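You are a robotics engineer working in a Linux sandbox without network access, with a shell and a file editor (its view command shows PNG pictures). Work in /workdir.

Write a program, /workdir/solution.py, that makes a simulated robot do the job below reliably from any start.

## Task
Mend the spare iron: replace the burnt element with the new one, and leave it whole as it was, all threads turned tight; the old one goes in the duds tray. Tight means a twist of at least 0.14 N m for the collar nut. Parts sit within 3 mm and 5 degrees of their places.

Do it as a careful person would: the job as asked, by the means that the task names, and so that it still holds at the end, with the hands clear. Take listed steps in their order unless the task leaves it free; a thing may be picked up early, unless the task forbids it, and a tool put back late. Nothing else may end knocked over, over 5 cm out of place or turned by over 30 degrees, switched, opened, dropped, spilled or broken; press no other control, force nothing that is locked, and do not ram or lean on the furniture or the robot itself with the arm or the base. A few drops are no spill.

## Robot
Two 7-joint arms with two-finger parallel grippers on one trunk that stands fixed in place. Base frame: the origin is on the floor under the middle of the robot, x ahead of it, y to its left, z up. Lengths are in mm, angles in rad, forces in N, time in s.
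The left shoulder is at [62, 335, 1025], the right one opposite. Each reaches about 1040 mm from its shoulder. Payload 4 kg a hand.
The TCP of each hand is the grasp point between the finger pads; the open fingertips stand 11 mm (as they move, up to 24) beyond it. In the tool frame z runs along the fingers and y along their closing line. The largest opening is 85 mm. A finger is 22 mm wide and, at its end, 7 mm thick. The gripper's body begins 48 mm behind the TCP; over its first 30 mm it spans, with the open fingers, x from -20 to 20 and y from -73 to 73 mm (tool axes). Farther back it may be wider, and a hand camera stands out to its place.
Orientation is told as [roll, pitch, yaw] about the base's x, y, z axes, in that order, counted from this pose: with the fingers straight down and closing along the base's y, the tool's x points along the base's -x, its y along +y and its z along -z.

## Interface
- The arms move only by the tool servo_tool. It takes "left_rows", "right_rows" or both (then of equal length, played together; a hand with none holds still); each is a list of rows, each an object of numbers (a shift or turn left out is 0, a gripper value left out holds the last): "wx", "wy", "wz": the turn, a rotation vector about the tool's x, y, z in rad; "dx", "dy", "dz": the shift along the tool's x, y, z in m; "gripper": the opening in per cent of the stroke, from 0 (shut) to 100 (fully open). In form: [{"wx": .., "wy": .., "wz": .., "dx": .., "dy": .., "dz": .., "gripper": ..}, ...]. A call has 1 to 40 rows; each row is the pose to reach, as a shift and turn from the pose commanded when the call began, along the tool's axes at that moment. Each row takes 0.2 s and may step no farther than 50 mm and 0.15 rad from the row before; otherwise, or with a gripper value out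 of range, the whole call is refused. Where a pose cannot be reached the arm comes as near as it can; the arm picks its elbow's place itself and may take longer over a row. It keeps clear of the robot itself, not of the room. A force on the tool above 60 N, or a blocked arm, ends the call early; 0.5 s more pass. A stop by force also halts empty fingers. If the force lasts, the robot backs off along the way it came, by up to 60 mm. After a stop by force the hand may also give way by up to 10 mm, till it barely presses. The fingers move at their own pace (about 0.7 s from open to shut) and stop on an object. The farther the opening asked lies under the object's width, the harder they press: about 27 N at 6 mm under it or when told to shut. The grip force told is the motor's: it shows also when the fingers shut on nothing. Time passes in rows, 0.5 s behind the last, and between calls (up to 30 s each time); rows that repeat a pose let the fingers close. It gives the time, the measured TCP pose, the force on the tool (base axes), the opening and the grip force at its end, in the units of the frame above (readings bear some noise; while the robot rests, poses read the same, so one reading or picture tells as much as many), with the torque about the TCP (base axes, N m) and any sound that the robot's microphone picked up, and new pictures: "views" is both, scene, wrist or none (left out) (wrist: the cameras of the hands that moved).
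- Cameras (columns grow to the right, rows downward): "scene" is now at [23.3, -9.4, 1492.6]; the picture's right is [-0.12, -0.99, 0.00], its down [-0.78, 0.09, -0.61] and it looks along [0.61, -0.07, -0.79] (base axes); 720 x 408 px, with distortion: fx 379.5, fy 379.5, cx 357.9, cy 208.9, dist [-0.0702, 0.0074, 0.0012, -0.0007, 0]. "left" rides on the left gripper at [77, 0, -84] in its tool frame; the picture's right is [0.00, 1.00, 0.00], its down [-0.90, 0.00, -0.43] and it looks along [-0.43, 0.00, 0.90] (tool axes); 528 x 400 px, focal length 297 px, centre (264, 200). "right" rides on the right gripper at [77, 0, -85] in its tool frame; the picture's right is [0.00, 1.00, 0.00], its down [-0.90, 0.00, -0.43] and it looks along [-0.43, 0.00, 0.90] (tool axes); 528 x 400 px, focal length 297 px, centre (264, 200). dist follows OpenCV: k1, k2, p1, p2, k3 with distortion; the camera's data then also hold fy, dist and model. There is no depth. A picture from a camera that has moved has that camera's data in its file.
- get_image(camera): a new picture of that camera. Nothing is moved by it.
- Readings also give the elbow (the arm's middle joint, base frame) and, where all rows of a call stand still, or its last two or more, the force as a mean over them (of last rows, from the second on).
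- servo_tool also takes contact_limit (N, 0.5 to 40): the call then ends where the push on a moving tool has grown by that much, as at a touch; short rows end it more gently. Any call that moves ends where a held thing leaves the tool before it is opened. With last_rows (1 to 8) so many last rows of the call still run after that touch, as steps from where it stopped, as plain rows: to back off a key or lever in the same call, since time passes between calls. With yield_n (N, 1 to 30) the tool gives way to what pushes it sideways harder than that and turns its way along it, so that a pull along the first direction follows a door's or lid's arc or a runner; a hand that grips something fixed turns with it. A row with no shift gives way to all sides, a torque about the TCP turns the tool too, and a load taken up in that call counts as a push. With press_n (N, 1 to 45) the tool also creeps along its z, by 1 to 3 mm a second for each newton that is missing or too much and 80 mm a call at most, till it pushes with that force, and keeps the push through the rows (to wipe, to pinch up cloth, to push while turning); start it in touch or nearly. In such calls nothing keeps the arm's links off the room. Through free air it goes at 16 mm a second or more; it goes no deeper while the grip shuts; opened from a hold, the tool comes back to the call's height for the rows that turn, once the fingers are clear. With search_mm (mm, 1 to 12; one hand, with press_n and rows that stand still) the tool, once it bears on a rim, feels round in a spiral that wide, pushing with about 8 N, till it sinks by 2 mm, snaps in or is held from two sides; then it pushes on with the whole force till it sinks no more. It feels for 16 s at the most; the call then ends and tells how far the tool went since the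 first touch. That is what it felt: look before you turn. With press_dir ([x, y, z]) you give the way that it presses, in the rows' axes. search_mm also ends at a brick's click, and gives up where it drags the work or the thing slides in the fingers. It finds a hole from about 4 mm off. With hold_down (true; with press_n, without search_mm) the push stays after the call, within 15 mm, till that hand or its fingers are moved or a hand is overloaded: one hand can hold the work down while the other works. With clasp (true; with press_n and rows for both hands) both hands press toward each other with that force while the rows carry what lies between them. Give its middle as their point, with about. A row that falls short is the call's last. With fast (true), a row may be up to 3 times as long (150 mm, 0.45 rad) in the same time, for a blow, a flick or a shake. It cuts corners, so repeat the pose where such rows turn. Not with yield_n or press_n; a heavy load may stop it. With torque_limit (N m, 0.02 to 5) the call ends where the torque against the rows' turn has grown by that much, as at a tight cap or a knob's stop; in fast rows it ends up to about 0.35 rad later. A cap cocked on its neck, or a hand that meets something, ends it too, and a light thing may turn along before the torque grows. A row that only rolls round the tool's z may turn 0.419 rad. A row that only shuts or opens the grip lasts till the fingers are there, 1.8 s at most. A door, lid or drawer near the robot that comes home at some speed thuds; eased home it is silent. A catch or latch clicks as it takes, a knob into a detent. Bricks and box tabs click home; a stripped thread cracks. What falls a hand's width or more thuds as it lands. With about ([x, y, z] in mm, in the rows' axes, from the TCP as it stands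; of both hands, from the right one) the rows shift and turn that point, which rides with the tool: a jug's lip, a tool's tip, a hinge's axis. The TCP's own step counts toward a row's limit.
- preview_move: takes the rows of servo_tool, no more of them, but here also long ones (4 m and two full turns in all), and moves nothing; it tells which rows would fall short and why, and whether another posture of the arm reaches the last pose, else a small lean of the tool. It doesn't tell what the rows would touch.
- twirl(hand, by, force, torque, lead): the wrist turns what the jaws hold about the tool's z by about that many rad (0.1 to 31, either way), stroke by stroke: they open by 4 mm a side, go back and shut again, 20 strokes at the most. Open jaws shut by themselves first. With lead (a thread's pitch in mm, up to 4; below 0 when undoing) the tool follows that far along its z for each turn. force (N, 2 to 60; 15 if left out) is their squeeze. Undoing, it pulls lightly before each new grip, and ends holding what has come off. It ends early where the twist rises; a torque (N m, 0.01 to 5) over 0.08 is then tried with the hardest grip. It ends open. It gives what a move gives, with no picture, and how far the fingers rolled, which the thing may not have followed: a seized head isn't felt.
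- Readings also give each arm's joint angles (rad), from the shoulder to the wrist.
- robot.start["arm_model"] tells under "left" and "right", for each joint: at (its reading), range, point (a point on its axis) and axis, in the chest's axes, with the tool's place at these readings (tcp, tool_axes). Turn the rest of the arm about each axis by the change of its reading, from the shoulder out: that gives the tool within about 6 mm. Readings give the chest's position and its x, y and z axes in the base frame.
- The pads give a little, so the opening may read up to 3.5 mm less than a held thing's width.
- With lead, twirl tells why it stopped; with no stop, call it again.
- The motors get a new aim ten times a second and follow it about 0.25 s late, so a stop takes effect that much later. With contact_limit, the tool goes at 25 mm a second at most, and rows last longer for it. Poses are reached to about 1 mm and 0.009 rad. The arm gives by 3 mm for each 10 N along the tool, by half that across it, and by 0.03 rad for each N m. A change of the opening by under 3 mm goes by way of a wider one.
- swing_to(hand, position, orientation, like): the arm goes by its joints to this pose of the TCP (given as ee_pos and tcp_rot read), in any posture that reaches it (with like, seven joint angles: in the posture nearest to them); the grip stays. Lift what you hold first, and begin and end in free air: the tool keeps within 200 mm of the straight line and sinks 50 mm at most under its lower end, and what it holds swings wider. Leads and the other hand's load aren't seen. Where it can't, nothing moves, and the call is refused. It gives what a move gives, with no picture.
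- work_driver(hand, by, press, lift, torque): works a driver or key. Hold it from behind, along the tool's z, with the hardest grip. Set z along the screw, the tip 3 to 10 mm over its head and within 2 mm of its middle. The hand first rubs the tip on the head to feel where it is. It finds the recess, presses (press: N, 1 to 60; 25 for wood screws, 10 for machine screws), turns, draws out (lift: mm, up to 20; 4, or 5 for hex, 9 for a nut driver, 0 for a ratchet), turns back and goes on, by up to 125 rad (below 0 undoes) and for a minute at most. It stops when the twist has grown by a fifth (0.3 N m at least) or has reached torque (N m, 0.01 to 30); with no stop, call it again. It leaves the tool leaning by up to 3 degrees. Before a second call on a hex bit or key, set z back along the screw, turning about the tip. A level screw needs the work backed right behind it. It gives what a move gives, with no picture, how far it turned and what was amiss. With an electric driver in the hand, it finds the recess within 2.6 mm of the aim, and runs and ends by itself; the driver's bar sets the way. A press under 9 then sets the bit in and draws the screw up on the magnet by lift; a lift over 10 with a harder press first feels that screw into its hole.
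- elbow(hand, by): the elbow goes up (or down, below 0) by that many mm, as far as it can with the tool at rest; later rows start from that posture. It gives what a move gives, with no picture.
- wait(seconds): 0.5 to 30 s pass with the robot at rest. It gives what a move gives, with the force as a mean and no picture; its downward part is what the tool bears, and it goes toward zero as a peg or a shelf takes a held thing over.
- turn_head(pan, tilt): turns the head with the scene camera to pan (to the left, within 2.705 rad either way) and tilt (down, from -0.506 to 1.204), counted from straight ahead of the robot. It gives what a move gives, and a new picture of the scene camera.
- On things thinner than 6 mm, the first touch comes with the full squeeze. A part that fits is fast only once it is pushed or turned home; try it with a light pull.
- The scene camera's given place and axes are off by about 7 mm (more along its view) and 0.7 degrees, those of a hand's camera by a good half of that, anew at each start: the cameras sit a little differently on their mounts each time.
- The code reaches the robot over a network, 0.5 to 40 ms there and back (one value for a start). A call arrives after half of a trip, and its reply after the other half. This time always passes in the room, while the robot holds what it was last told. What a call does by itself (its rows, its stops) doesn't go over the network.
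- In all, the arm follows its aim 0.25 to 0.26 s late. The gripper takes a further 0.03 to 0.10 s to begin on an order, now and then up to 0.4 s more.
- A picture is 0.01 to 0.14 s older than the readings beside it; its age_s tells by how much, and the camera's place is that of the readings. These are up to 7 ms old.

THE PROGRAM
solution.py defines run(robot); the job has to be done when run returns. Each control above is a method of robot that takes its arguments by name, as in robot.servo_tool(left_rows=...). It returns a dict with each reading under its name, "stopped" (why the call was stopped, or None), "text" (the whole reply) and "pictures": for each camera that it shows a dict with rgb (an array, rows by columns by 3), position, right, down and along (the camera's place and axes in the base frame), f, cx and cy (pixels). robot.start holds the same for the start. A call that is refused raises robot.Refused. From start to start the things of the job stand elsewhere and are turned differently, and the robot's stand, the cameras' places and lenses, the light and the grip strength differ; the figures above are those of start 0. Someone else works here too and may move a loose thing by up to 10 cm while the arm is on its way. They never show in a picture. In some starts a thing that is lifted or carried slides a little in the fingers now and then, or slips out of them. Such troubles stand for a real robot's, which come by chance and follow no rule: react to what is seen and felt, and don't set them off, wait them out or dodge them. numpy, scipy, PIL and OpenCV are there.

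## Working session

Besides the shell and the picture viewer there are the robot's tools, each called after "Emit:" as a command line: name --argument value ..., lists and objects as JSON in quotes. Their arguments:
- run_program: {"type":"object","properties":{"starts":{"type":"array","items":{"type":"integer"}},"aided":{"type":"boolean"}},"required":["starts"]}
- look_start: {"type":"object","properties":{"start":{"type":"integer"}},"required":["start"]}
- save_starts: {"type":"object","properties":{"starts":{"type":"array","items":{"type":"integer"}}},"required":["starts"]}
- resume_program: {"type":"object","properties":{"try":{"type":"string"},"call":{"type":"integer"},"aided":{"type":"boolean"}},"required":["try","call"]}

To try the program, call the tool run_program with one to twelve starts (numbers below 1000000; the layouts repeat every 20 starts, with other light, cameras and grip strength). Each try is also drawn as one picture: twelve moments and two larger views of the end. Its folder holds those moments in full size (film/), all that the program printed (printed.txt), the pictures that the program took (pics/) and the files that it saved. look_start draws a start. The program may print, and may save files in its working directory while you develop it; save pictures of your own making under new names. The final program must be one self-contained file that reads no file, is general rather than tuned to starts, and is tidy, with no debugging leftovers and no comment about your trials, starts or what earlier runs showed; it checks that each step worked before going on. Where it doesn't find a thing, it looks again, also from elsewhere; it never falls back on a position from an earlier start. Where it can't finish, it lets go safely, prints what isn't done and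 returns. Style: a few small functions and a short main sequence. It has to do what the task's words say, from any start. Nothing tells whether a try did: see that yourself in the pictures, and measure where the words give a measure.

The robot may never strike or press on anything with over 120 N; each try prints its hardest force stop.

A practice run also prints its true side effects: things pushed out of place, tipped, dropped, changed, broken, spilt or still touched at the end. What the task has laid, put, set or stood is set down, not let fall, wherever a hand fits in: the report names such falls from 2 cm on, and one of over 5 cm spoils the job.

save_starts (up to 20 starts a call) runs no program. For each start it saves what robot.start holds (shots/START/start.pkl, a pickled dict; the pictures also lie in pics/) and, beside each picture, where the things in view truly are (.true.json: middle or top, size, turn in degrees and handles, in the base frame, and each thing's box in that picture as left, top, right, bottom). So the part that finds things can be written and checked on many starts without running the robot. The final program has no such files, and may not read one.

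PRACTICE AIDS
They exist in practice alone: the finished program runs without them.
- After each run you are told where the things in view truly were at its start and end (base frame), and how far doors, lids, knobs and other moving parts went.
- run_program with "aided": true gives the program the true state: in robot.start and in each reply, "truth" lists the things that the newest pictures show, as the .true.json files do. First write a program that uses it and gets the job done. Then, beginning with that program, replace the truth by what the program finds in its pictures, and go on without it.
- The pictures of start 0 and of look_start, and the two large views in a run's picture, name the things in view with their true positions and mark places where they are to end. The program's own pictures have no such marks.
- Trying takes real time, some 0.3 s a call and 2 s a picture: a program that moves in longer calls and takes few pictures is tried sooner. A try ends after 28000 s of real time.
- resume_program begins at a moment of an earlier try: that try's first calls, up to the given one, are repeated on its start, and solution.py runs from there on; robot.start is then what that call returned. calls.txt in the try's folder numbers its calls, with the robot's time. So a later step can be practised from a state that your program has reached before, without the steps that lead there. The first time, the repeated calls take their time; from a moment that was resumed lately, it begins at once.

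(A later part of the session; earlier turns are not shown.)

Emit:
run_program --starts '[100,101,102,103,104,105,106,107,108,109]'

```text
start 100: the program ran to its end; ended at 524 s after 293 calls; force stops 0; side effects: none; picture: runs/033_start100/film.png
truly, at the start (base frame, mm): steel barrel middle [550.0, -5.0, 945.0], turned -90.0 degrees; new element middle [444.0, 117.0, 819.0], turned -91.0 degrees; collar nut middle [550.0, -5.0, 913.0], turned -90.0 degrees; duds top [513.0, -166.0, 784.0], turned -68.0 degrees; iron parts block middle [524.0, 116.0, 797.0], turned -91.0 degrees; duds tray middle [513.0, -166.0, 792.0], turned -68.0 degrees
truly, at the end (base frame, mm): steel barrel middle [551.0, -5.0, 945.0], turned -88.0 degrees; collar nut middle [550.0, -5.0, 913.0], turned -59.0 degrees; burnt element middle [521.0, -160.0, 790.0], turned 79.0 degrees; duds top [513.0, -166.0, 784.0], turned -68.0 degrees; scrap tray middle [705.0, -600.0, 791.0], turned -90.0 degrees
truly, parts that move: parts scale tare button slides from 0 (shut) to 2 (open) mm: -0 at the start, -0 to -0 on the way, -0 at the end; left table drawer slides from 0 (shut) to 320 (open) mm: 0 at the start, 0 to 0 on the way, 0 at the end
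The iron is mended.

start 101: the program ran to its end; ended at 507 s after 288 calls; force stops 0; side effects: none; picture: runs/033_start101/film.png
truly, at the start (base frame, mm): hollow copper bit middle [450.0, -5.0, 964.0], turned -90.0 degrees; steel barrel middle [450.0, -5.0, 945.0], turned -90.0 degrees; new element middle [345.0, 93.0, 819.0], turned -85.0 degrees; collar nut middle [450.0, -5.0, 913.0], turned -90.0 degrees; duds top [456.0, -151.0, 784.0], turned -96.0 degrees; iron parts block middle [424.0, 101.0, 797.0], turned -85.0 degrees; spare iron stand middle [450.0, -5.0, 847.0], turned -90.0 degrees; duds tray middle [456.0, -151.0, 792.0], turned -96.0 degrees
truly, at the end (base frame, mm): hollow copper bit middle [450.0, -5.0, 964.0], turned -91.0 degrees; steel barrel middle [450.0, -5.0, 945.0], turned -90.0 degrees; collar nut middle [450.0, -5.0, 913.0], turned -45.0 degrees; burnt element middle [462.0, -150.0, 790.0], turned 55.0 degrees; duds top [456.0, -151.0, 784.0], turned -96.0 degrees; scrap tray middle [605.0, -600.0, 791.0], turned -90.0 degrees; solid-core lead middle [630.0, -464.0, 782.0], turned 4.0 degrees; solid-core lead middle [630.0, -442.0, 782.0], turned -1.0 degrees; solid-core lead middle [630.0, -420.0, 782.0], turned -6.0 degrees; test key middle [725.0, -592.0, 816.0], slid to -0.0 (shut 0.0, open 2.0); flux brush middle [634.0, -364.0, 784.0], turned 3.0 degrees; plug tester middle [745.0, -555.0, 799.0], turned -90.0 degrees; parts scale tare button middle [586.0, -300.0, 799.0], slid to -0.0 (shut 0.0, open 2.0); left table drawer middle [503.0, -540.0, 671.0], slid to 0.0 (shut 0.0, open 320.0)
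truly, parts that move: test key slides from 0 (shut) to 2 (open) mm: -0 at the start, -0 to -0 on the way, -0 at the end; parts scale tare button slides from 0 (shut) to 2 (open) mm: -0 at the start, -0 to -0 on the way, -0 at the end; left table drawer slides from 0 (shut) to 320 (open) mm: 0 at the start, 0 to 0 on the way, 0 at the end
The iron is mended.

start 102: the program ran to its end; ended at 490 s after 283 calls; force stops 0; side effects: none; picture: runs/033_start102/film.png
truly, at the start (base frame, mm): hollow copper bit middle [500.0, -5.0, 964.0], turned -90.0 degrees; steel barrel middle [500.0, -5.0, 945.0], turned -90.0 degrees; new element middle [414.0, 156.0, 819.0], turned -94.0 degrees; collar nut middle [500.0, -5.0, 913.0], turned -90.0 degrees; duds top [493.0, -152.0, 784.0], turned -64.0 degrees; iron parts block middle [494.0, 150.0, 797.0], turned -94.0 degrees; spare iron stand middle [500.0, -5.0, 847.0], turned -90.0 degrees; duds tray middle [493.0, -152.0, 792.0], turned -64.0 degrees
truly, at the end (base frame, mm): hollow copper bit middle [500.0, -5.0, 964.0], turned -85.0 degrees; steel barrel middle [499.0, -5.0, 945.0], turned -90.0 degrees; collar nut middle [500.0, -5.0, 913.0], turned -52.0 degrees; burnt element middle [499.0, -150.0, 790.0], turned 90.0 degrees; duds top [493.0, -152.0, 784.0], turned -64.0 degrees; scrap tray middle [655.0, -600.0, 791.0], turned -90.0 degrees; solid-core lead middle [680.0, -464.0, 782.0], turned 4.0 degrees; solid-core lead middle [680.0, -442.0, 782.0], turned -1.0 degrees; test key middle [775.0, -592.0, 816.0], slid to -0.0 (shut 0.0, open 2.0); flux brush middle [684.0, -364.0, 784.0], turned 3.0 degrees; left table drawer middle [553.0, -540.0, 671.0], slid to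 0.0 (shut 0.0, open 320.0)
truly, parts that move: test key slides from 0 (shut) to 2 (open) mm: -0 at the start, -0 to -0 on the way, -0 at the end; parts scale tare button slides from 0 (shut) to 2 (open) mm: -0 at the start, -0 to -0 on the way, -0 at the end; left table drawer slides from 0 (shut) to 320 (open) mm: 0 at the start, 0 to 0 on the way, 0 at the end
The iron is mended.

start 103: the program ran to its end; ended at 504 s after 285 calls; force stops 0; side effects: none; picture: runs/033_start103/film.png
truly, at the start (base frame, mm): hollow copper bit middle [400.0, -105.0, 964.0], turned -90.0 degrees; steel barrel middle [400.0, -105.0, 945.0], turned -90.0 degrees; new element middle [300.0, 40.0, 819.0], turned -81.0 degrees; collar nut middle [400.0, -105.0, 913.0], turned -90.0 degrees; duds top [408.0, -260.0, 784.0], turned -77.0 degrees; duds tray middle [408.0, -260.0, 792.0], turned -77.0 degrees; spare iron stand middle [400.0, -105.0, 847.0], turned -90.0 degrees; iron parts block middle [379.0, 53.0, 797.0], turned -81.0 degrees; parts scale tare button middle [536.0, -400.0, 799.0], slid to -0.0 (shut 0.0, open 2.0); bench rag middle [673.0, -66.0, 783.0], its own corners [[507.0, 103.0, 784.0], [505.0, -220.0, 783.0], [828.0, -229.0, 784.0], [830.0, 95.0, 783.0]], 100% lying open; parts scale middle [622.0, -345.0, 789.0], turned -90.0 degrees; lid middle [870.0, -185.0, 990.0], turned -90.0 degrees; flux brush middle [584.0, -464.0, 784.0], turned 3.0 degrees
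truly, at the end (base frame, mm): steel barrel middle [400.0, -106.0, 945.0], turned -89.0 degrees; collar nut middle [400.0, -105.0, 913.0], turned -46.0 degrees; burnt element middle [413.0, -263.0, 790.0], turned 68.0 degrees; duds top [408.0, -260.0, 784.0], turned -77.0 degrees; solid-core lead middle [580.0, -564.0, 782.0], turned 4.0 degrees; solid-core lead middle [580.0, -542.0, 782.0], turned -1.0 degrees; solid-core lead middle [580.0, -520.0, 782.0], turned -6.0 degrees; flux brush middle [584.0, -464.0, 784.0], turned 3.0 degrees; scrap tray middle [555.0, -700.0, 791.0], turned -90.0 degrees; test key middle [675.0, -692.0, 816.0], slid to -0.0 (shut 0.0, open 2.0); plug tester middle [695.0, -655.0, 799.0], turned -90.0 degrees; parts scale middle [622.0, -345.0, 789.0], turned -90.0 degrees; duds tray middle [408.0, -260.0, 792.0], turned -77.0 degrees; left table drawer middle [452.0, -640.0, 671.0], slid to 0.0 (shut 0.0, open 320.0)
truly, parts that move: parts scale tare button slides from 0 (shut) to 2 (open) mm: -0 at the start, -0 to -0 on the way, -0 at the end; test key slides from 0 (shut) to 2 (open) mm: -0 at the start, -0 to -0 on the way, -0 at the end; left table drawer slides from 0 (shut) to 320 (open) mm: 0 at the start, 0 to 0 on the way, 0 at the end
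The iron is mended.

start 104: the program ran to its end; ended at 505 s after 291 calls; force stops 0; side effects: none; picture: runs/033_start104/film.png
truly, at the start (base frame, mm): hollow copper bit middle [500.0, 45.0, 964.0], turned -90.0 degrees; steel barrel middle [500.0, 45.0, 945.0], turned -90.0 degrees; new element middle [419.0, 214.0, 819.0], turned -99.0 degrees; collar nut middle [500.0, 45.0, 913.0], turned -90.0 degrees; duds top [498.0, -129.0, 784.0], turned -123.0 degrees; duds tray middle [498.0, -129.0, 792.0], turned -123.0 degrees; spare iron stand middle [500.0, 45.0, 847.0], turned -90.0 degrees; parts scale tare button middle [636.0, -250.0, 799.0], slid to -0.0 (shut 0.0, open 2.0); parts scale middle [722.0, -195.0, 789.0], turned -90.0 degrees; iron parts block middle [498.0, 202.0, 797.0], turned -99.0 degrees; flux brush middle [684.0, -314.0, 784.0], turned 3.0 degrees
truly, at the end (base frame, mm): hollow copper bit middle [500.0, 45.0, 964.0], turned -89.0 degrees; steel barrel middle [500.0, 44.0, 945.0], turned -90.0 degrees; collar nut middle [500.0, 45.0, 913.0], turned -60.0 degrees; burnt element middle [503.0, -132.0, 790.0], turned 31.0 degrees; duds top [498.0, -129.0, 784.0], turned -123.0 degrees; scrap tray middle [655.0, -550.0, 791.0], turned -90.0 degrees; solid-core lead middle [680.0, -414.0, 782.0], turned 4.0 degrees; test key middle [775.0, -542.0, 816.0], slid to -0.0 (shut 0.0, open 2.0); left table drawer middle [553.0, -490.0, 671.0], slid to 0.0 (shut 0.0, open 320.0)
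truly, parts that move: parts scale tare button slides from 0 (shut) to 2 (open) mm: -0 at the start, -0 to -0 on the way, -0 at the end; test key slides from 0 (shut) to 2 (open) mm: -0 at the start, -0 to -0 on the way, -0 at the end; left table drawer slides from 0 (shut) to 320 (open) mm: 0 at the start, 0 to 0 on the way, 0 at the end
The iron is mended.

start 105: the program ran to its end; ended at 506 s after 291 calls; force stops 0; side effects: none; picture: runs/033_start105/film.png
truly, at the start (base frame, mm): hollow copper bit middle [500.0, -55.0, 964.0], turned -90.0 degrees; steel barrel middle [500.0, -55.0, 945.0], turned -90.0 degrees; new element middle [414.0, 63.0, 819.0], turned -93.0 degrees; collar nut middle [500.0, -55.0, 913.0], turned -90.0 degrees; duds top [492.0, -204.0, 784.0], turned -114.0 degrees; iron parts block middle [494.0, 59.0, 797.0], turned -93.0 degrees; spare iron stand middle [500.0, -55.0, 847.0], turned -90.0 degrees
truly, at the end (base frame, mm): hollow copper bit middle [500.0, -55.0, 964.0], turned -89.0 degrees; steel barrel middle [500.0, -55.0, 945.0], turned -87.0 degrees; collar nut middle [500.0, -55.0, 913.0], turned -47.0 degrees; burnt element middle [499.0, -201.0, 790.0], turned 38.0 degrees; duds top [492.0, -204.0, 784.0], turned -114.0 degrees; scrap tray middle [655.0, -650.0, 791.0], turned -90.0 degrees; solid-core lead middle [680.0, -514.0, 782.0], turned 4.0 degrees; solid-core lead middle [680.0, -492.0, 782.0], turned -1.0 degrees; solid-core lead middle [680.0, -470.0, 782.0], turned -6.0 degrees; flux brush middle [684.0, -414.0, 784.0], turned 3.0 degrees; test key middle [775.0, -642.0, 816.0], slid to -0.0 (shut 0.0, open 2.0); left table drawer middle [553.0, -590.0, 671.0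], slid to 0.0 (shut 0.0, open 320.0)
truly, parts that move: parts scale tare button slides from 0 (shut) to 2 (open) mm: -0 at the start, -0 to -0 on the way, -0 at the end; left table drawer slides from 0 (shut) to 320 (open) mm: 0 at the start, 0 to 0 on the way, 0 at the end; test key slides from 0 (shut) to 2 (open) mm: -0 at the start, -0 to -0 on the way, -0 at the end
The iron is mended.

start 106: the program ran to its end; ended at 503 s after 291 calls; force stops 0; side effects: none; picture: runs/033_start106/film.png
truly, at the start (base frame, mm): hollow copper bit middle [450.0, -105.0, 964.0], turned -90.0 degrees; steel barrel middle [450.0, -105.0, 945.0], turned -90.0 degrees; new element middle [375.0, 10.0, 819.0], turned -85.0 degrees; collar nut middle [450.0, -105.0, 913.0], turned -90.0 degrees; duds top [440.0, -259.0, 784.0], turned -70.0 degrees; iron parts block middle [455.0, 16.0, 797.0], turned -85.0 degrees; spare iron stand middle [450.0, -105.0, 847.0], turned -90.0 degrees; duds tray middle [440.0, -259.0, 792.0], turned -70.0 degrees
truly, at the end (base frame, mm): hollow copper bit middle [450.0, -105.0, 964.0], turned -94.0 degrees; steel barrel middle [450.0, -105.0, 945.0], turned -92.0 degrees; collar nut middle [450.0, -105.0, 913.0], turned -51.0 degrees; burnt element middle [446.0, -254.0, 790.0], turned 84.0 degrees; duds top [440.0, -259.0, 784.0], turned -70.0 degrees; solid-core lead middle [630.0, -564.0, 782.0], turned 4.0 degrees; solid-core lead middle [630.0, -542.0, 782.0], turned -1.0 degrees; solid-core lead middle [630.0, -520.0, 782.0], turned -6.0 degrees; flux brush middle [634.0, -464.0, 784.0], turned 3.0 degrees; scrap tray middle [605.0, -700.0, 791.0], turned -90.0 degrees; test key middle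 [725.0, -692.0, 816.0], slid to -0.0 (shut 0.0, open 2.0); plug tester middle [745.0, -655.0, 799.0], turned -90.0 degrees; duds tray middle [440.0, -259.0, 792.0], turned -70.0 degrees; parts scale middle [672.0, -345.0, 789.0], turned -90.0 degrees; left table drawer middle [502.0, -640.0, 671.0], slid to 0.0 (shut 0.0, open 320.0)
truly, parts that move: parts scale tare button slides from 0 (shut) to 2 (open) mm: -0 at the start, -0 to -0 on the way, -0 at the end; test key slides from 0 (shut) to 2 (open) mm: -0 at the start, -0 to -0 on the way, -0 at the end; left table drawer slides from 0 (shut) to 320 (open) mm: 0 at the start, 0 to 0 on the way, 0 at the end
The iron is mended.

start 107: the program ran to its end; ended at 503 s after 293 calls; force stops 0; side effects: none; picture: runs/033_start107/film.png
truly, at the start (base frame, mm): hollow copper bit middle [500.0, -5.0, 964.0], turned -90.0 degrees; steel barrel middle [500.0, -5.0, 945.0], turned -90.0 degrees; new element middle [399.0, 121.0, 819.0], turned -76.0 degrees; collar nut middle [500.0, -5.0, 913.0], turned -90.0 degrees; duds top [492.0, -143.0, 784.0], turned -76.0 degrees; iron parts block middle [477.0, 140.0, 797.0], turned -76.0 degrees; duds tray middle [492.0, -143.0, 792.0], turned -76.0 degrees; spare iron stand middle [500.0, -5.0, 847.0], turned -90.0 degrees; parts scale tare button middle [636.0, -300.0, 799.0], slid to -0.0 (shut 0.0, open 2.0)
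truly, at the end (base frame, mm): hollow copper bit middle [500.0, -5.0, 964.0], turned -91.0 degrees; steel barrel middle [500.0, -5.0, 945.0], turned -89.0 degrees; collar nut middle [500.0, -5.0, 913.0], turned -45.0 degrees; burnt element middle [505.0, -143.0, 790.0], turned 73.0 degrees; duds top [492.0, -143.0, 784.0], turned -76.0 degrees; scrap tray middle [655.0, -600.0, 791.0], turned -90.0 degrees; solid-core lead middle [680.0, -464.0, 782.0], turned 4.0 degrees; solid-core lead middle [680.0, -442.0, 782.0], turned -1.0 degrees; solid-core lead middle [680.0, -420.0, 782.0], turned -6.0 degrees; test key middle [775.0, -592.0, 816.0], slid to -0.0 (shut 0.0, open 2.0); flux brush middle [684.0, -364.0, 784.0], turned 3.0 degrees; parts scale tare button middle [636.0, -300.0, 799.0], slid to -0.0 (shut 0.0, open 2.0); left table drawer middle [553.0, -540.0, 671.0], slid to 0.0 (shut 0.0, open 320.0)
truly, parts that move: parts scale tare button slides from 0 (shut) to 2 (open) mm: -0 at the start, -0 to -0 on the way, -0 at the end; test key slides from 0 (shut) to 2 (open) mm: -0 at the start, -0 to -0 on the way, -0 at the end; left table drawer slides from 0 (shut) to 320 (open) mm: 0 at the start, 0 to 0 on the way, 0 at the end
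The iron is mended.

start 108: the program ran to its end; ended at 529 s after 309 calls; force stops 0; side effects: none; picture: runs/033_start108/film.png
truly, at the start (base frame, mm): hollow copper bit middle [550.0, 45.0, 964.0], turned -90.0 degrees; steel barrel middle [550.0, 45.0, 945.0], turned -90.0 degrees; new element middle [449.0, 160.0, 819.0], turned -92.0 degrees; collar nut middle [550.0, 45.0, 913.0], turned -90.0 degrees; duds top [503.0, -118.0, 784.0], turned -108.0 degrees; iron parts block middle [529.0, 156.0, 797.0], turned -92.0 degrees; spare iron stand middle [550.0, 45.0, 847.0], turned -90.0 degrees; duds tray middle [503.0, -118.0, 792.0], turned -108.0 degrees
truly, at the end (base frame, mm): hollow copper bit middle [550.0, 45.0, 964.0], turned -89.0 degrees; steel barrel middle [550.0, 45.0, 945.0], turned -82.0 degrees; collar nut middle [550.0, 45.0, 913.0], turned -48.0 degrees; burnt element middle [509.0, -118.0, 790.0], turned 43.0 degrees; duds top [503.0, -118.0, 784.0], turned -109.0 degrees; scrap tray middle [705.0, -550.0, 791.0], turned -90.0 degrees; solid-core lead middle [730.0, -414.0, 782.0], turned 4.0 degrees
truly, parts that move: parts scale tare button slides from 0 (shut) to 2 (open) mm: -0 at the start, -0 to -0 on the way, -0 at the end
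The iron is mended.

start 109: the program ran to its end; ended at 522 s after 301 calls; force stops 0; side effects: none; picture: runs/033_start109/film.png
truly, at the start (base frame, mm): hollow copper bit middle [500.0, -5.0, 964.0], turned -90.0 degrees; steel barrel middle [500.0, -5.0, 945.0], turned -90.0 degrees; new element middle [401.0, 148.0, 819.0], turned -99.0 degrees; collar nut middle [500.0, -5.0, 913.0], turned -90.0 degrees; duds top [479.0, -162.0, 784.0], turned -114.0 degrees; duds tray middle [479.0, -162.0, 792.0], turned -114.0 degrees; spare iron stand middle [500.0, -5.0, 847.0], turned -90.0 degrees
truly, at the end (base frame, mm): hollow copper bit middle [500.0, -5.0, 964.0], turned -87.0 degrees; steel barrel middle [500.0, -4.0, 945.0], turned -88.0 degrees; collar nut middle [500.0, -5.0, 913.0], turned -44.0 degrees; burnt element middle [485.0, -160.0, 790.0], turned 33.0 degrees; duds top [479.0, -162.0, 784.0], turned -114.0 degrees; scrap tray middle [655.0, -600.0, 791.0], turned -90.0 degrees; solid-core lead middle [680.0, -464.0, 782.0], turned 4.0 degrees; solid-core lead middle [680.0, -442.0, 782.0], turned -1.0 degrees; solid-core lead middle [680.0, -420.0, 782.0], turned -6.0 degrees; test key middle [775.0, -592.0, 816.0], slid to -0.0 (shut 0.0, open 2.0); flux brush middle [684.0, -364.0, 784.0], turned 3.0 degrees; parts scale tare button middle [636.0, -300.0, 799.0], slid to -0.0 (shut 0.0, open 2.0); left table drawer middle [553.0, -540.0, 671.0], slid to 0.0 (shut 0.0, open 320.0)
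truly, parts that move: test key slides from 0 (shut) to 2 (open) mm: -0 at the start, -0 to -0 on the way, -0 at the end; parts scale tare button slides from 0 (shut) to 2 (open) mm: -0 at the start, -0 to -0 on the way, -0 at the end; left table drawer slides from 0 (shut) to 320 (open) mm: 0 at the start, 0 to 0 on the way, 0 at the end
The iron is mended.
```

```bash
cd /workdir; ls runs/033_start100/film runs/033_start100/pics | head -40
```

```text
runs/033_start100/film:
00_0s.png
01_12s.png
02_39s.png
03_76s.png
04_100s.png
05_124s.png
06_165s.png
07_205s.png
08_273s.png
09_359s.png
10_443s.png
11_524s.png

runs/033_start100/pics:
000_left.json
000_left.png
000_right.json
000_right.png
000_scene.json
000_scene.png
001_scene.json
001_scene.png
002_scene.json
002_scene.png
003_scene.json
003_scene.png
008_left.json
008_left.png
011_left.json
011_left.png
015_left.json
015_left.png
018_left.json
018_left.png
022_left.json
022_left.png
025_left.json
025_left.png
029_left.json
```

```bash
cd /workdir && cat > dev/ends.py <<'E'
"""usage: ends.py NNN -> /tmp/ends.png: the work area at the first (top) and last (bottom) film moment of each try"""
import glob, sys, json, re, numpy as np, cv2
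tiles=[]
for d in sorted(glob.glob(f'runs/{sys.argv[1]}_start*')):
    fs=sorted(glob.glob(d+'/film/*.png')); a,b=cv2.imread(fs[0]),cv2.imread(fs[-1])
    h=cv2.cvtColor(b,cv2.COLOR_BGR2HSV); m=((h[...,0]>18)&(h[...,0]<32)&(h[...,1]>150)&(h[...,2]>90)).astype(np.uint8)
    n,l,st,c=cv2.connectedComponentsWithStats(cv2.morphologyEx(m,cv2.MORPH_CLOSE,np.ones((5,5)))); x,y=c[1+st[1:,4].argmax()].astype(int)
    t=cv2.resize(b[max(y-75,0):y+35, max(x-115,0):x+35],(375,275),interpolation=cv2.INTER_CUBIC)
    cv2.putText(t,d.split('start')[1],(5,22),0,0.7,(255,255,255),2); tiles.append(t)
while len(tiles)%4: tiles.append(tiles[0]*0)
cv2.imwrite('/tmp/ends.png',np.vstack([np.hstack(tiles[i:i+4]) for i in range(0,len(tiles),4)]))
E
python dev/ends.py 033
```

```text
(no output)
```

View /tmp/ends.png

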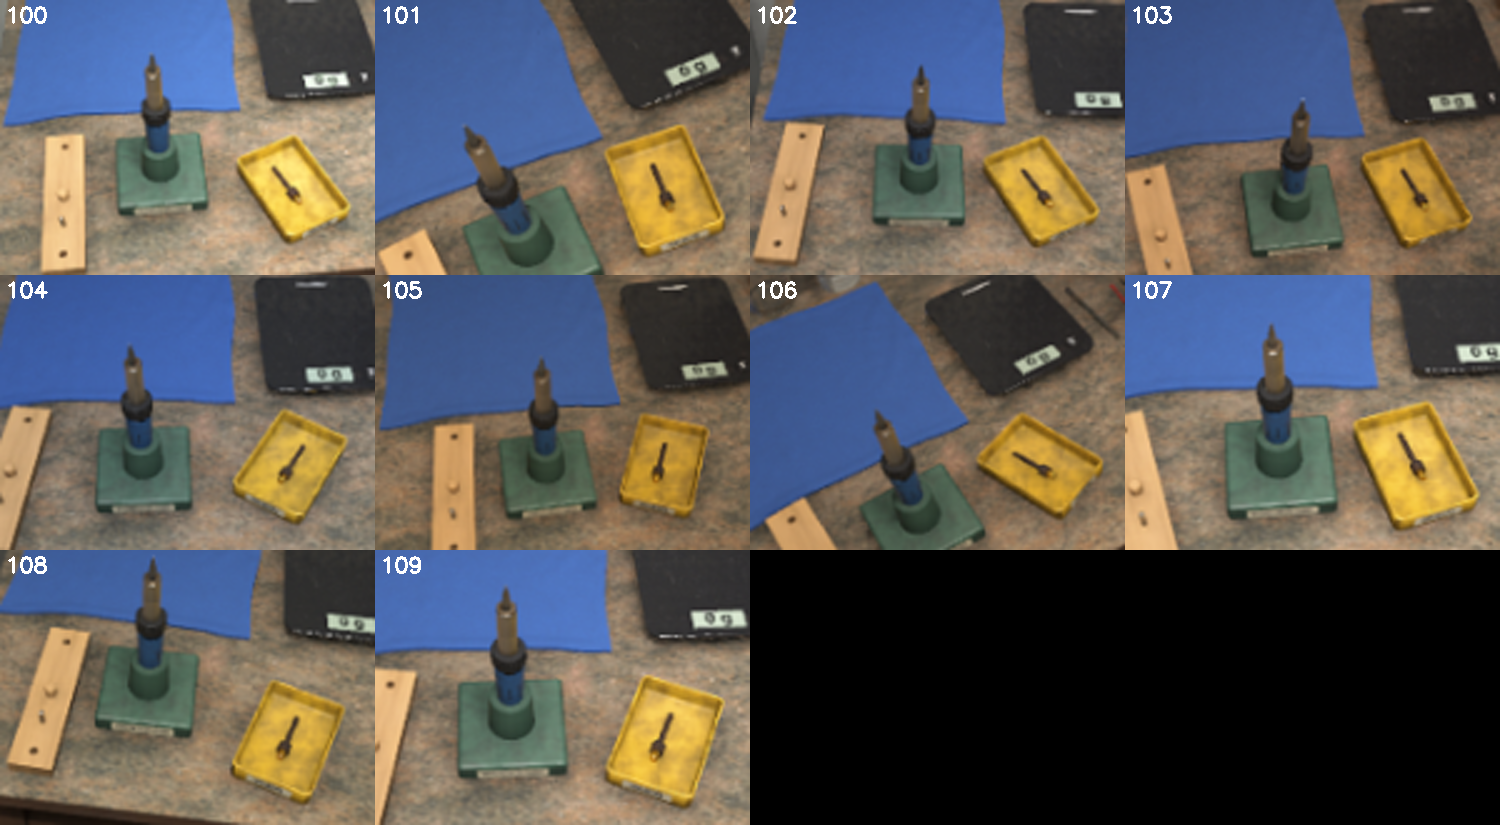

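Emit:
run_program --starts '[110,111,112,113,114,115,116,117,118,119]'

```text
start 110: the program ran to its end; ended at 528 s after 294 calls; force stops 0; side effects: none; picture: runs/034_start110/film.png
truly, at the start (base frame, mm): hollow copper bit middle [450.0, -105.0, 964.0], turned -90.0 degrees; steel barrel middle [450.0, -105.0, 945.0], turned -90.0 degrees; new element middle [362.0, 63.0, 819.0], turned -91.0 degrees; collar nut middle [450.0, -105.0, 913.0], turned -90.0 degrees; duds top [415.0, -273.0, 784.0], turned -91.0 degrees; iron parts block middle [442.0, 61.0, 797.0], turned -91.0 degrees; spare iron stand middle [450.0, -105.0, 847.0], turned -90.0 degrees; duds tray middle [415.0, -273.0, 792.0], turned -91.0 degrees
truly, at the end (base frame, mm): hollow copper bit middle [450.0, -105.0, 964.0], turned -78.0 degrees; steel barrel middle [449.0, -105.0, 945.0], turned -80.0 degrees; collar nut middle [450.0, -105.0, 913.0], turned -50.0 degrees; burnt element middle [424.0, -276.0, 790.0], turned 59.0 degrees; duds top [415.0, -273.0, 784.0], turned -91.0 degrees; solid-core lead middle [630.0, -564.0, 782.0], turned 4.0 degrees; solid-core lead middle [630.0, -542.0, 782.0], turned -1.0 degrees; parts scale tare button middle [586.0, -400.0, 799.0], slid to -0.0 (shut 0.0, open 2.0); solid-core lead middle [630.0, -520.0, 782.0], turned -6.0 degrees; flux brush middle [634.0, -464.0, 784.0], turned 3.0 degrees; scrap tray middle [605.0, -700.0, 791.0], turned -90.0 degrees; test key middle [725.0, -692.0, 816.0], slid to -0.0 (shut 0.0, open 2.0); duds tray middle [415.0, -273.0, 792.0], turned -91.0 degrees; plug tester middle [745.0, -655.0, 799.0], turned -90.0 degrees; parts scale middle [672.0, -345.0, 789.0],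 turned -90.0 degrees; left table drawer middle [502.0, -640.0, 671.0], slid to 0.0 (shut 0.0, open 320.0)
truly, parts that move: parts scale tare button slides from 0 (shut) to 2 (open) mm: -0 at the start, -0 to -0 on the way, -0 at the end; test key slides from 0 (shut) to 2 (open) mm: -0 at the start, -0 to -0 on the way, -0 at the end; left table drawer slides from 0 (shut) to 320 (open) mm: 0 at the start, 0 to 0 on the way, 0 at the end
The iron is mended.

start 111: the program ran to its end; ended at 502 s after 289 calls; force stops 0; side effects: none; picture: runs/034_start111/film.png
truly, at the start (base frame, mm): hollow copper bit middle [550.0, 95.0, 964.0], turned -90.0 degrees; steel barrel middle [550.0, 95.0, 945.0], turned -90.0 degrees; new element middle [446.0, 263.0, 819.0], turned -97.0 degrees; collar nut middle [550.0, 95.0, 913.0], turned -90.0 degrees; duds top [499.0, -52.0, 784.0], turned -84.0 degrees; duds tray middle [499.0, -52.0, 792.0], turned -84.0 degrees; spare iron stand middle [550.0, 95.0, 847.0], turned -90.0 degrees; parts scale tare button middle [686.0, -200.0, 799.0], slid to -0.0 (shut 0.0, open 2.0); parts scale middle [772.0, -145.0, 789.0], turned -90.0 degrees; flux brush middle [734.0, -264.0, 784.0], turned 3.0 degrees
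truly, at the end (base frame, mm): steel barrel middle [550.0, 95.0, 945.0], turned -89.0 degrees; collar nut middle [550.0, 95.0, 913.0], turned -49.0 degrees; burnt element middle [512.0, -59.0, 790.0], turned -69.0 degrees; duds top [499.0, -52.0, 784.0], turned -84.0 degrees; scrap tray middle [705.0, -500.0, 791.0], turned -90.0 degrees; iron parts block middle [526.0, 251.0, 797.0], turned -97.0 degrees
truly, parts that move: parts scale tare button slides from 0 (shut) to 2 (open) mm: -0 at the start, -0 to -0 on the way, -0 at the end; left table drawer slides from 0 (shut) to 320 (open) mm: 0 at the start, 0 to 0 on the way, 0 at the end
The iron is mended.

start 112: the program ran to its end; ended at 426 s after 259 calls; force stops 0; side effects: none; picture: runs/034_start112/film.png
truly, at the start (base frame, mm): hollow copper bit middle [450.0, 95.0, 964.0], turned -90.0 degrees; steel barrel middle [450.0, 95.0, 945.0], turned -90.0 degrees; new element middle [359.0, 239.0, 819.0], turned -86.0 degrees; collar nut middle [450.0, 95.0, 913.0], turned -90.0 degrees; duds top [422.0, -68.0, 784.0], turned -101.0 degrees; iron parts block middle [439.0, 245.0, 797.0], turned -86.0 degrees; spare iron stand middle [450.0, 95.0, 847.0], turned -90.0 degrees; duds tray middle [422.0, -68.0, 792.0], turned -101.0 degrees; parts scale tare button middle [586.0, -200.0, 799.0], slid to -0.0 (shut 0.0, open 2.0)
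truly, at the end (base frame, mm): hollow copper bit middle [450.0, 95.0, 965.0], turned -99.0 degrees; steel barrel middle [445.0, 186.0, 790.0], turned 156.0 degrees; new element middle [450.0, 95.0, 938.0], turned -87.0 degrees; collar nut middle [366.0, 5.0, 796.0], turned -96.0 degrees; burnt element middle [428.0, -68.0, 790.0], turned 70.0 degrees; duds top [422.0, -68.0, 784.0], turned -101.0 degrees; scrap tray middle [605.0, -500.0, 791.0], turned -90.0 degrees; test key middle [725.0, -492.0, 816.0], slid to -0.0 (shut 0.0, open 2.0); solid-core lead middle [630.0, -364.0, 782.0], turned 4.0 degrees; solid-core lead middle [630.0, -342.0, 782.0], turned -1.0 degrees; plug tester middle [745.0, -455.0, 799.0], turned -90.0 degrees; solid-core lead middle [630.0, -320.0, 782.0], turned -6.0 degrees; iron parts block middle [439.0, 245.0, 797.0], turned -85.0 degrees; left table drawer middle [503.0, -440.0, 671.0], slid to 0.0 (shut 0.0, open 320.0)
truly, parts that move: parts scale tare button slides from 0 (shut) to 2 (open) mm: -0 at the start, -0 to -0 on the way, -0 at the end; test key slides from 0 (shut) to 2 (open) mm: -0 at the start, -0 to -0 on the way, -0 at the end; left table drawer slides from 0 (shut) to 320 (open) mm: 0 at the start, 0 to 0 on the way, 0 at the end
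Trying again: the barrel slipped out of the fingers.
Stopped: the barrel cannot be picked up. Not done: put the barrel back; seat the barrel; tighten the collar nut.

start 113: the program ran to its end; ended at 510 s after 304 calls; force stops 0; side effects: none; picture: runs/034_start113/film.png
truly, at the start (base frame, mm): hollow copper bit middle [500.0, -5.0, 964.0], turned -90.0 degrees; steel barrel middle [500.0, -5.0, 945.0], turned -90.0 degrees; new element middle [421.0, 125.0, 819.0], turned -86.0 degrees; collar nut middle [500.0, -5.0, 913.0], turned -90.0 degrees; duds top [479.0, -167.0, 784.0], turned -83.0 degrees; duds tray middle [479.0, -167.0, 792.0], turned -83.0 degrees; spare iron stand middle [500.0, -5.0, 847.0], turned -90.0 degrees; iron parts block middle [501.0, 131.0, 797.0], turned -86.0 degrees; parts scale tare button middle [636.0, -300.0, 799.0], slid to -0.0 (shut 0.0, open 2.0)
truly, at the end (base frame, mm): hollow copper bit middle [500.0, -5.0, 964.0], turned -92.0 degrees; steel barrel middle [500.0, -5.0, 945.0], turned -94.0 degrees; collar nut middle [500.0, -5.0, 913.0], turned -52.0 degrees; burnt element middle [483.0, -170.0, 790.0], turned 67.0 degrees; duds top [479.0, -167.0, 784.0], turned -83.0 degrees; scrap tray middle [655.0, -600.0, 791.0], turned -90.0 degrees; solid-core lead middle [680.0, -464.0, 782.0], turned 4.0 degrees; solid-core lead middle [680.0, -442.0, 782.0], turned -1.0 degrees; solid-core lead middle [680.0, -420.0, 782.0], turned -6.0 degrees; test key middle [775.0, -592.0, 816.0], slid to -0.0 (shut 0.0, open 2.0); flux brush middle [684.0, -364.0, 784.0], turned 3.0 degrees; parts scale tare button middle [636.0, -300.0, 799.0], slid to -0.0 (shut 0.0, open 2.0); left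 table drawer middle [553.0, -540.0, 671.0], slid to 0.0 (shut 0.0, open 320.0)
truly, parts that move: parts scale tare button slides from 0 (shut) to 2 (open) mm: -0 at the start, -0 to -0 on the way, -0 at the end; test key slides from 0 (shut) to 2 (open) mm: -0 at the start, -0 to -0 on the way, -0 at the end; left table drawer slides from 0 (shut) to 320 (open) mm: 0 at the start, 0 to 0 on the way, 0 at the end
The iron is mended.

start 114: the program ran to its end; ended at 518 s after 297 calls; force stops 0; side effects: none; picture: runs/034_start114/film.png
truly, at the start (base frame, mm): hollow copper bit middle [400.0, -55.0, 964.0], turned -90.0 degrees; steel barrel middle [400.0, -55.0, 945.0], turned -90.0 degrees; new element middle [298.0, 116.0, 819.0], turned -94.0 degrees; collar nut middle [400.0, -55.0, 913.0], turned -90.0 degrees; duds top [393.0, -236.0, 784.0], turned -88.0 degrees; duds tray middle [393.0, -236.0, 792.0], turned -88.0 degrees; spare iron stand middle [400.0, -55.0, 847.0], turned -90.0 degrees; iron parts block middle [378.0, 110.0, 797.0], turned -94.0 degrees; parts scale tare button middle [536.0, -350.0, 799.0], slid to -0.0 (shut 0.0, open 2.0); parts scale middle [622.0, -295.0, 789.0], turned -90.0 degrees
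truly, at the end (base frame, mm): hollow copper bit middle [400.0, -55.0, 964.0], turned -88.0 degrees; steel barrel middle [400.0, -55.0, 945.0], turned -90.0 degrees; collar nut middle [400.0, -55.0, 913.0], turned -50.0 degrees; burnt element middle [397.0, -237.0, 790.0], turned 63.0 degrees; duds top [393.0, -236.0, 784.0], turned -88.0 degrees; scrap tray middle [555.0, -650.0, 791.0], turned -90.0 degrees; solid-core lead middle [580.0, -514.0, 782.0], turned 4.0 degrees; solid-core lead middle [580.0, -492.0, 782.0], turned -1.0 degrees; solid-core lead middle [580.0, -470.0, 782.0], turned -6.0 degrees; test key middle [675.0, -642.0, 816.0], slid to -0.0 (shut 0.0, open 2.0); flux brush middle [584.0, -414.0, 784.0], turned 3.0 degrees; parts scale tare button middle [536.0, -350.0, 799.0], slid to -0.0 (shut 0.0, open 2.0); plug tester middle [695.0, -605.0, 799.0], turned -90.0 degrees; left table drawer middle [453.0, -590.0, 671.0], slid to 0.0 (shut 0.0, open 320.0); parts scale middle [622.0, -295.0, 789.0], turned -90.0 degrees
truly, parts that move: parts scale tare button slides from 0 (shut) to 2 (open) mm: -0 at the start, -0 to -0 on the way, -0 at the end; test key slides from 0 (shut) to 2 (open) mm: -0 at the start, -0 to -0 on the way, -0 at the end; left table drawer slides from 0 (shut) to 320 (open) mm: 0 at the start, 0 to 0 on the way, 0 at the end
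The iron is mended.

start 115: the program ran to its end; ended at 502 s after 286 calls; force stops 0; side effects: none; picture: runs/034_start115/film.png
truly, at the start (base frame, mm): hollow copper bit middle [550.0, -5.0, 964.0], turned -90.0 degrees; steel barrel middle [550.0, -5.0, 945.0], turned -90.0 degrees; new element middle [475.0, 108.0, 819.0], turned -90.0 degrees; collar nut middle [550.0, -5.0, 913.0], turned -90.0 degrees; duds top [560.0, -149.0, 784.0], turned -99.0 degrees; duds tray middle [560.0, -149.0, 792.0], turned -99.0 degrees; iron parts block middle [555.0, 108.0, 797.0], turned -90.0 degrees; spare iron stand middle [550.0, -5.0, 847.0], turned -90.0 degrees; parts scale tare button middle [686.0, -300.0, 799.0], slid to -0.0 (shut 0.0, open 2.0)
truly, at the end (base frame, mm): hollow copper bit middle [550.0, -5.0, 964.0], turned -93.0 degrees; steel barrel middle [550.0, -5.0, 945.0], turned -90.0 degrees; collar nut middle [550.0, -5.0, 913.0], turned -46.0 degrees; burnt element middle [565.0, -148.0, 790.0], turned 47.0 degrees; duds top [560.0, -149.0, 784.0], turned -99.0 degrees; scrap tray middle [705.0, -600.0, 791.0], turned -90.0 degrees; solid-core lead middle [730.0, -464.0, 782.0], turned 4.0 degrees; solid-core lead middle [730.0, -442.0, 782.0], turned -1.0 degrees; solid-core lead middle [730.0, -420.0, 782.0], turned -6.0 degrees
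truly, parts that move: parts scale tare button slides from 0 (shut) to 2 (open) mm: -0 at the start, -0 to -0 on the way, -0 at the end
The iron is mended.

start 116: the program ran to its end; ended at 506 s after 293 calls; force stops 0; side effects: none; picture: runs/034_start116/film.png
truly, at the start (base frame, mm): hollow copper bit middle [400.0, -55.0, 964.0], turned -90.0 degrees; steel barrel middle [400.0, -55.0, 945.0], turned -90.0 degrees; new element middle [300.0, 79.0, 819.0], turned -102.0 degrees; collar nut middle [400.0, -55.0, 913.0], turned -90.0 degrees; duds top [361.0, -220.0, 784.0], turned -89.0 degrees; iron parts block middle [379.0, 62.0, 797.0], turned -102.0 degrees; spare iron stand middle [400.0, -55.0, 847.0], turned -90.0 degrees; duds tray middle [361.0, -220.0, 792.0], turned -89.0 degrees
truly, at the end (base frame, mm): hollow copper bit middle [400.0, -55.0, 964.0], turned -88.0 degrees; steel barrel middle [400.0, -55.0, 945.0], turned -90.0 degrees; collar nut middle [400.0, -55.0, 913.0], turned -47.0 degrees; burnt element middle [373.0, -217.0, 790.0], turned 69.0 degrees; duds top [361.0, -220.0, 784.0], turned -89.0 degrees; scrap tray middle [555.0, -650.0, 791.0], turned -90.0 degrees; solid-core lead middle [580.0, -514.0, 782.0], turned 4.0 degrees; solid-core lead middle [580.0, -492.0, 782.0], turned -1.0 degrees; solid-core lead middle [580.0, -470.0, 782.0], turned -6.0 degrees; test key middle [675.0, -642.0, 816.0], slid to -0.0 (shut 0.0, open 2.0); flux brush middle [584.0, -414.0, 784.0], turned 3.0 degrees; parts scale tare button middle [536.0, -350.0, 799.0], slid to -0.0 (shut 0.0, open 2.0); plug tester middle [695.0, -605.0, 799.0], turned -90.0 degrees; left table drawer middle [453.0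, -590.0, 671.0], slid to 0.0 (shut 0.0, open 320.0); parts scale middle [622.0, -295.0, 789.0], turned -90.0 degrees
truly, parts that move: test key slides from 0 (shut) to 2 (open) mm: -0 at the start, -0 to -0 on the way, -0 at the end; parts scale tare button slides from 0 (shut) to 2 (open) mm: -0 at the start, -0 to -0 on the way, -0 at the end; left table drawer slides from 0 (shut) to 320 (open) mm: 0 at the start, 0 to 0 on the way, 0 at the end
The iron is mended.

start 117: the program ran to its end; ended at 535 s after 296 calls; force stops 0; side effects: none; picture: runs/034_start117/film.png
truly, at the start (base frame, mm): hollow copper bit middle [400.0, 95.0, 964.0], turned -90.0 degrees; steel barrel middle [400.0, 95.0, 945.0], turned -90.0 degrees; new element middle [325.0, 191.0, 819.0], turned -88.0 degrees; collar nut middle [400.0, 95.0, 913.0], turned -90.0 degrees; duds top [365.0, -41.0, 784.0], turned -111.0 degrees; duds tray middle [365.0, -41.0, 792.0], turned -111.0 degrees; spare iron stand middle [400.0, 95.0, 847.0], turned -90.0 degrees; parts scale tare button middle [536.0, -200.0, 799.0], slid to -0.0 (shut 0.0, open 2.0); iron parts block middle [405.0, 193.0, 797.0], turned -88.0 degrees; parts scale middle [622.0, -145.0, 789.0], turned -90.0 degrees; flux brush middle [584.0, -264.0, 784.0], turned 3.0 degrees
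truly, at the end (base frame, mm): hollow copper bit middle [399.0, 95.0, 964.0], turned -90.0 degrees; steel barrel middle [400.0, 95.0, 945.0], turned -91.0 degrees; new element middle [399.0, 95.0, 937.0], turned -89.0 degrees; collar nut middle [399.0, 95.0, 913.0], turned -49.0 degrees; burnt element middle [363.0, -39.0, 790.0], turned 60.0 degrees; duds top [364.0, -41.0, 784.0], turned -111.0 degrees; scrap tray middle [555.0, -500.0, 791.0], turned -90.0 degrees; test key middle [675.0, -492.0, 816.0], slid to -0.0 (shut 0.0, open 2.0); solid-core lead middle [580.0, -364.0, 782.0], turned 4.0 degrees; plug tester middle [695.0, -455.0, 799.0], turned -90.0 degrees; solid-core lead middle [580.0, -342.0, 782.0], turned -1.0 degrees; solid-core lead middle [580.0, -320.0, 782.0], turned -6.0 degrees; left table drawer middle [453.0, -440.0, 671.0], slid to 0.0 (shut 0.0, open 320.0)
truly, parts that move: parts scale tare button slides from 0 (shut) to 2 (open) mm: -0 at the start, -0 to -0 on the way, -0 at the end; test key slides from 0 (shut) to 2 (open) mm: -0 at the start, -0 to -0 on the way, -0 at the end; left table drawer slides from 0 (shut) to 320 (open) mm: 0 at the start, 0 to 0 on the way, 0 at the end
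The iron is mended.

start 118: the program ran to its end; ended at 519 s after 285 calls; force stops 0; side effects: none; picture: runs/034_start118/film.png
truly, at the start (base frame, mm): hollow copper bit middle [350.0, -5.0, 964.0], turned -90.0 degrees; steel barrel middle [350.0, -5.0, 945.0], turned -90.0 degrees; new element middle [275.0, 99.0, 819.0], turned -78.0 degrees; collar nut middle [350.0, -5.0, 913.0], turned -90.0 degrees; duds top [321.0, -172.0, 784.0], turned -120.0 degrees; duds tray middle [321.0, -172.0, 792.0], turned -120.0 degrees; parts scale tare button middle [486.0, -300.0, 799.0], slid to -0.0 (shut 0.0, open 2.0); spare iron stand middle [350.0, -5.0, 847.0], turned -90.0 degrees; parts scale middle [572.0, -245.0, 789.0], turned -90.0 degrees; iron parts block middle [354.0, 116.0, 797.0], turned -78.0 degrees; flux brush middle [534.0, -364.0, 784.0], turned 3.0 degrees; lid middle [820.0, -85.0, 990.0], turned -90.0 degrees; solid-core lead middle [530.0, -420.0, 782.0], turned -6.0 degrees; bench rag middle [623.0, 34.0, 783.0], its own corners [[457.0, 203.0, 784.0], [455.0, -120.0, 783.0], [778.0, -129.0, 784.0], [781.0, 195.0, 783.0]], 100% lying open; solid-core lead middle [530.0, -442.0, 782.0], turned -1.0 degrees; solid-core lead middle [530.0, -464.0, 782.0], turned 4.0 degrees
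truly, at the end (base frame, mm): hollow copper bit middle [350.0, -5.0, 964.0], turned -91.0 degrees; steel barrel middle [350.0, -6.0, 945.0], turned -92.0 degrees; collar nut middle [350.0, -5.0, 913.0], turned -48.0 degrees; burnt element middle [322.0, -174.0, 790.0], turned 49.0 degrees; duds top [321.0, -172.0, 784.0], turned -120.0 degrees; scrap tray middle [505.0, -600.0, 791.0], turned -90.0 degrees; test key middle [625.0, -592.0, 816.0], slid to -0.0 (shut 0.0, open 2.0); solid-core lead middle [530.0, -464.0, 782.0], turned 4.0 degrees; solid-core lead middle [530.0, -442.0, 782.0], turned -1.0 degrees; solid-core lead middle [530.0, -420.0, 782.0], turned -6.0 degrees; plug tester middle [645.0, -555.0, 799.0], turned -90.0 degrees; flux brush middle [534.0, -364.0, 784.0], turned 3.0 degrees; parts scale tare button middle [486.0, -300.0, 799.0], slid to -0.0 (shut 0.0, open 2.0); left table drawer middle [403.0, -540.0, 671.0], slid to 0.0 (shut 0.0, open 320.0)
truly, parts that move: parts scale tare button slides from 0 (shut) to 2 (open) mm: -0 at the start, -0 to -0 on the way, -0 at the end; test key slides from 0 (shut) to 2 (open) mm: -0 at the start, -0 to -0 on the way, -0 at the end; left table drawer slides from 0 (shut) to 320 (open) mm: 0 at the start, 0 to 0 on the way, 0 at the end
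The iron is mended.

start 119: the program ran to its end; ended at 501 s after 283 calls; force stops 0; side effects: none; picture: runs/034_start119/film.png
truly, at the start (base frame, mm): hollow copper bit middle [450.0, -5.0, 964.0], turned -90.0 degrees; steel barrel middle [450.0, -5.0, 945.0], turned -90.0 degrees; new element middle [373.0, 97.0, 819.0], turned -79.0 degrees; collar nut middle [450.0, -5.0, 913.0], turned -90.0 degrees; duds top [431.0, -164.0, 784.0], turned -60.0 degrees; iron parts block middle [452.0, 112.0, 797.0], turned -79.0 degrees; spare iron stand middle [450.0, -5.0, 847.0], turned -90.0 degrees; duds tray middle [431.0, -164.0, 792.0], turned -60.0 degrees; parts scale tare button middle [586.0, -300.0, 799.0], slid to -0.0 (shut 0.0, open 2.0); bench rag middle [723.0, 34.0, 783.0], its own corners [[557.0, 203.0, 784.0], [555.0, -120.0, 783.0], [878.0, -129.0, 784.0], [881.0, 195.0, 783.0]], 100% lying open; parts scale middle [672.0, -245.0, 789.0], turned -90.0 degrees
truly, at the end (base frame, mm): hollow copper bit middle [450.0, -5.0, 964.0], turned -90.0 degrees; steel barrel middle [450.0, -6.0, 945.0], turned -90.0 degrees; new element middle [450.0, -5.0, 937.0], turned -79.0 degrees; collar nut middle [450.0, -5.0, 913.0], turned -45.0 degrees; burnt element middle [438.0, -161.0, 790.0], turned 87.0 degrees; duds top [431.0, -164.0, 784.0], turned -60.0 degrees; scrap tray middle [605.0, -600.0, 791.0], turned -90.0 degrees; solid-core lead middle [630.0, -464.0, 782.0], turned 4.0 degrees; solid-core lead middle [630.0, -442.0, 782.0], turned -1.0 degrees; solid-core lead middle [630.0, -420.0, 782.0], turned -6.0 degrees; test key middle [725.0, -592.0, 816.0], slid to -0.0 (shut 0.0, open 2.0); flux brush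 middle [634.0, -364.0, 784.0], turned 3.0 degrees; parts scale tare button middle [586.0, -300.0, 799.0], slid to -0.0 (shut 0.0, open 2.0); plug tester middle [745.0, -555.0, 799.0], turned -90.0 degrees; left table drawer middle [503.0, -540.0, 671.0], slid to 0.0 (shut 0.0, open 320.0)
truly, parts that move: parts scale tare button slides from 0 (shut) to 2 (open) mm: -0 at the start, -0 to -0 on the way, -0 at the end; test key slides from 0 (shut) to 2 (open) mm: -0 at the start, -0 to -0 on the way, -0 at the end; left table drawer slides from 0 (shut) to 320 (open) mm: 0 at the start, 0 to 0 on the way, 0 at the end
The iron is mended.
```

```bash
cd /workdir
sed -n '212,236p' runs/034_start112/calls.txt | tr '\n' ';'; ls runs/034_start112/pics | tail -24 | grep png | tr '\n' ' '; grep -v '   fit' runs/019_start46/log.txt | grep -A8 -E 'take barrel' | tail -12 | cut -c1-200;  grep -E 'IN HAND|held steel' runs/019_start46/log.txt | cut -c1-200
```

```text
212 360.1 s servo_tool;213 360.1 s get_image;214 361.1 s servo_tool;215 364.0 s servo_tool;216 364.7 s servo_tool;217 365.5 s servo_tool;218 366.2 s servo_tool;219 367.3 s servo_tool;220 368.9 s servo_tool;221 370.2 s servo_tool;222 373.3 s servo_tool;223 374.7 s servo_tool;224 375.4 s servo_tool;225 376.1 s servo_tool;226 376.9 s servo_tool;227 378.2 s servo_tool;228 379.7 s servo_tool;229 381.0 s servo_tool;230 382.2 s servo_tool;231 385.1 s servo_tool;232 388.0 s servo_tool;233 388.8 s servo_tool;234 389.5 s servo_tool;235 390.2 s servo_tool;236 391.4 s servo_tool;103_left.png 135_left.png 138_left.png 170_right.png 173_right.png 182_right.png 187_left.png 190_left.png 216_left.png 219_left.png 247_left.png 250_left.png [104] approach parts block -> [415.7   11.94 909.8    3.22   0.  ]
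[112] t=201.0 l [415.7  11.3 831.3] w 12.1 stopped in row 3 (left hand): the force on the tool changed by as much as was asked
--
[211] take barrel -> True 17.2 22.7
[222] t=355.4 l [ 450.9 -105.3  987.1] w 17.2 heard: pop
[224] t=357.7 l [ 450.  -105.3  974.4] w 17.2 stopped in row 2 (left hand): the force on the tool changed by as much as was asked
[225] t=374.9 l [ 444.9 -106.1  973.7] w 17.2 went: [-5.2, -0.8, -0.3]
[225] !! MOVED hollow copper bit [ 450. -105.  964.    0.] -> [ 445. -106.  965.    6.] left [ 444.9 -106.1  973.7] right [ 300.6 -581.7 1098.5]
[225] !! IN HAND steel barrel [ 0.04  0.01 29.3   1.  ] -> [ 1.9   0.13 27.71  7.  ] w 17.2 at [ 444.9 -106.1  973.7]
[226] t=375.9 l [ 445.3 -106.1  973.7] w 17.2 stopped in row 2 (left hand): the force on the tool changed by as much as was asked
[227] t=393.0 l [ 446.3 -102.7  973. ] w 17.2 went: [0.8, 3.4, -0.8]
[227] !! IN HAND steel barrel [ 1.9   0.13 27.71  7.  ] -> [ 1.13 -0.34 27.03  4.  ] w 17.2 at [ 446.3 -102.7  973. ]
[225] !! IN HAND steel barrel [ 0.04  0.01 29.3   1.  ] -> [ 1.9   0.13 27.71  7.  ] w 17.2 at [ 444.9 -106.1  973.7]
[227] !! IN HAND steel barrel [ 1.9   0.13 27.71  7.  ] -> [ 1.13 -0.34 27.03  4.  ] w 17.2 at [ 446.3 -102.7  973. ]
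[231] !! IN HAND steel barrel [ 1.13 -0.34 27.03  4.  ] -> [ 2.68  0.32 25.86  7.  ] w 17.2 at [ 444.8 -107.7  971.9]
[232] !! IN HAND steel barrel [ 2.68  0.32 25.86  7.  ] -> [ 5.5  -4.35 93.17  0.  ] w 0.0 at [ 443.5 -107.8 1038.2]
```

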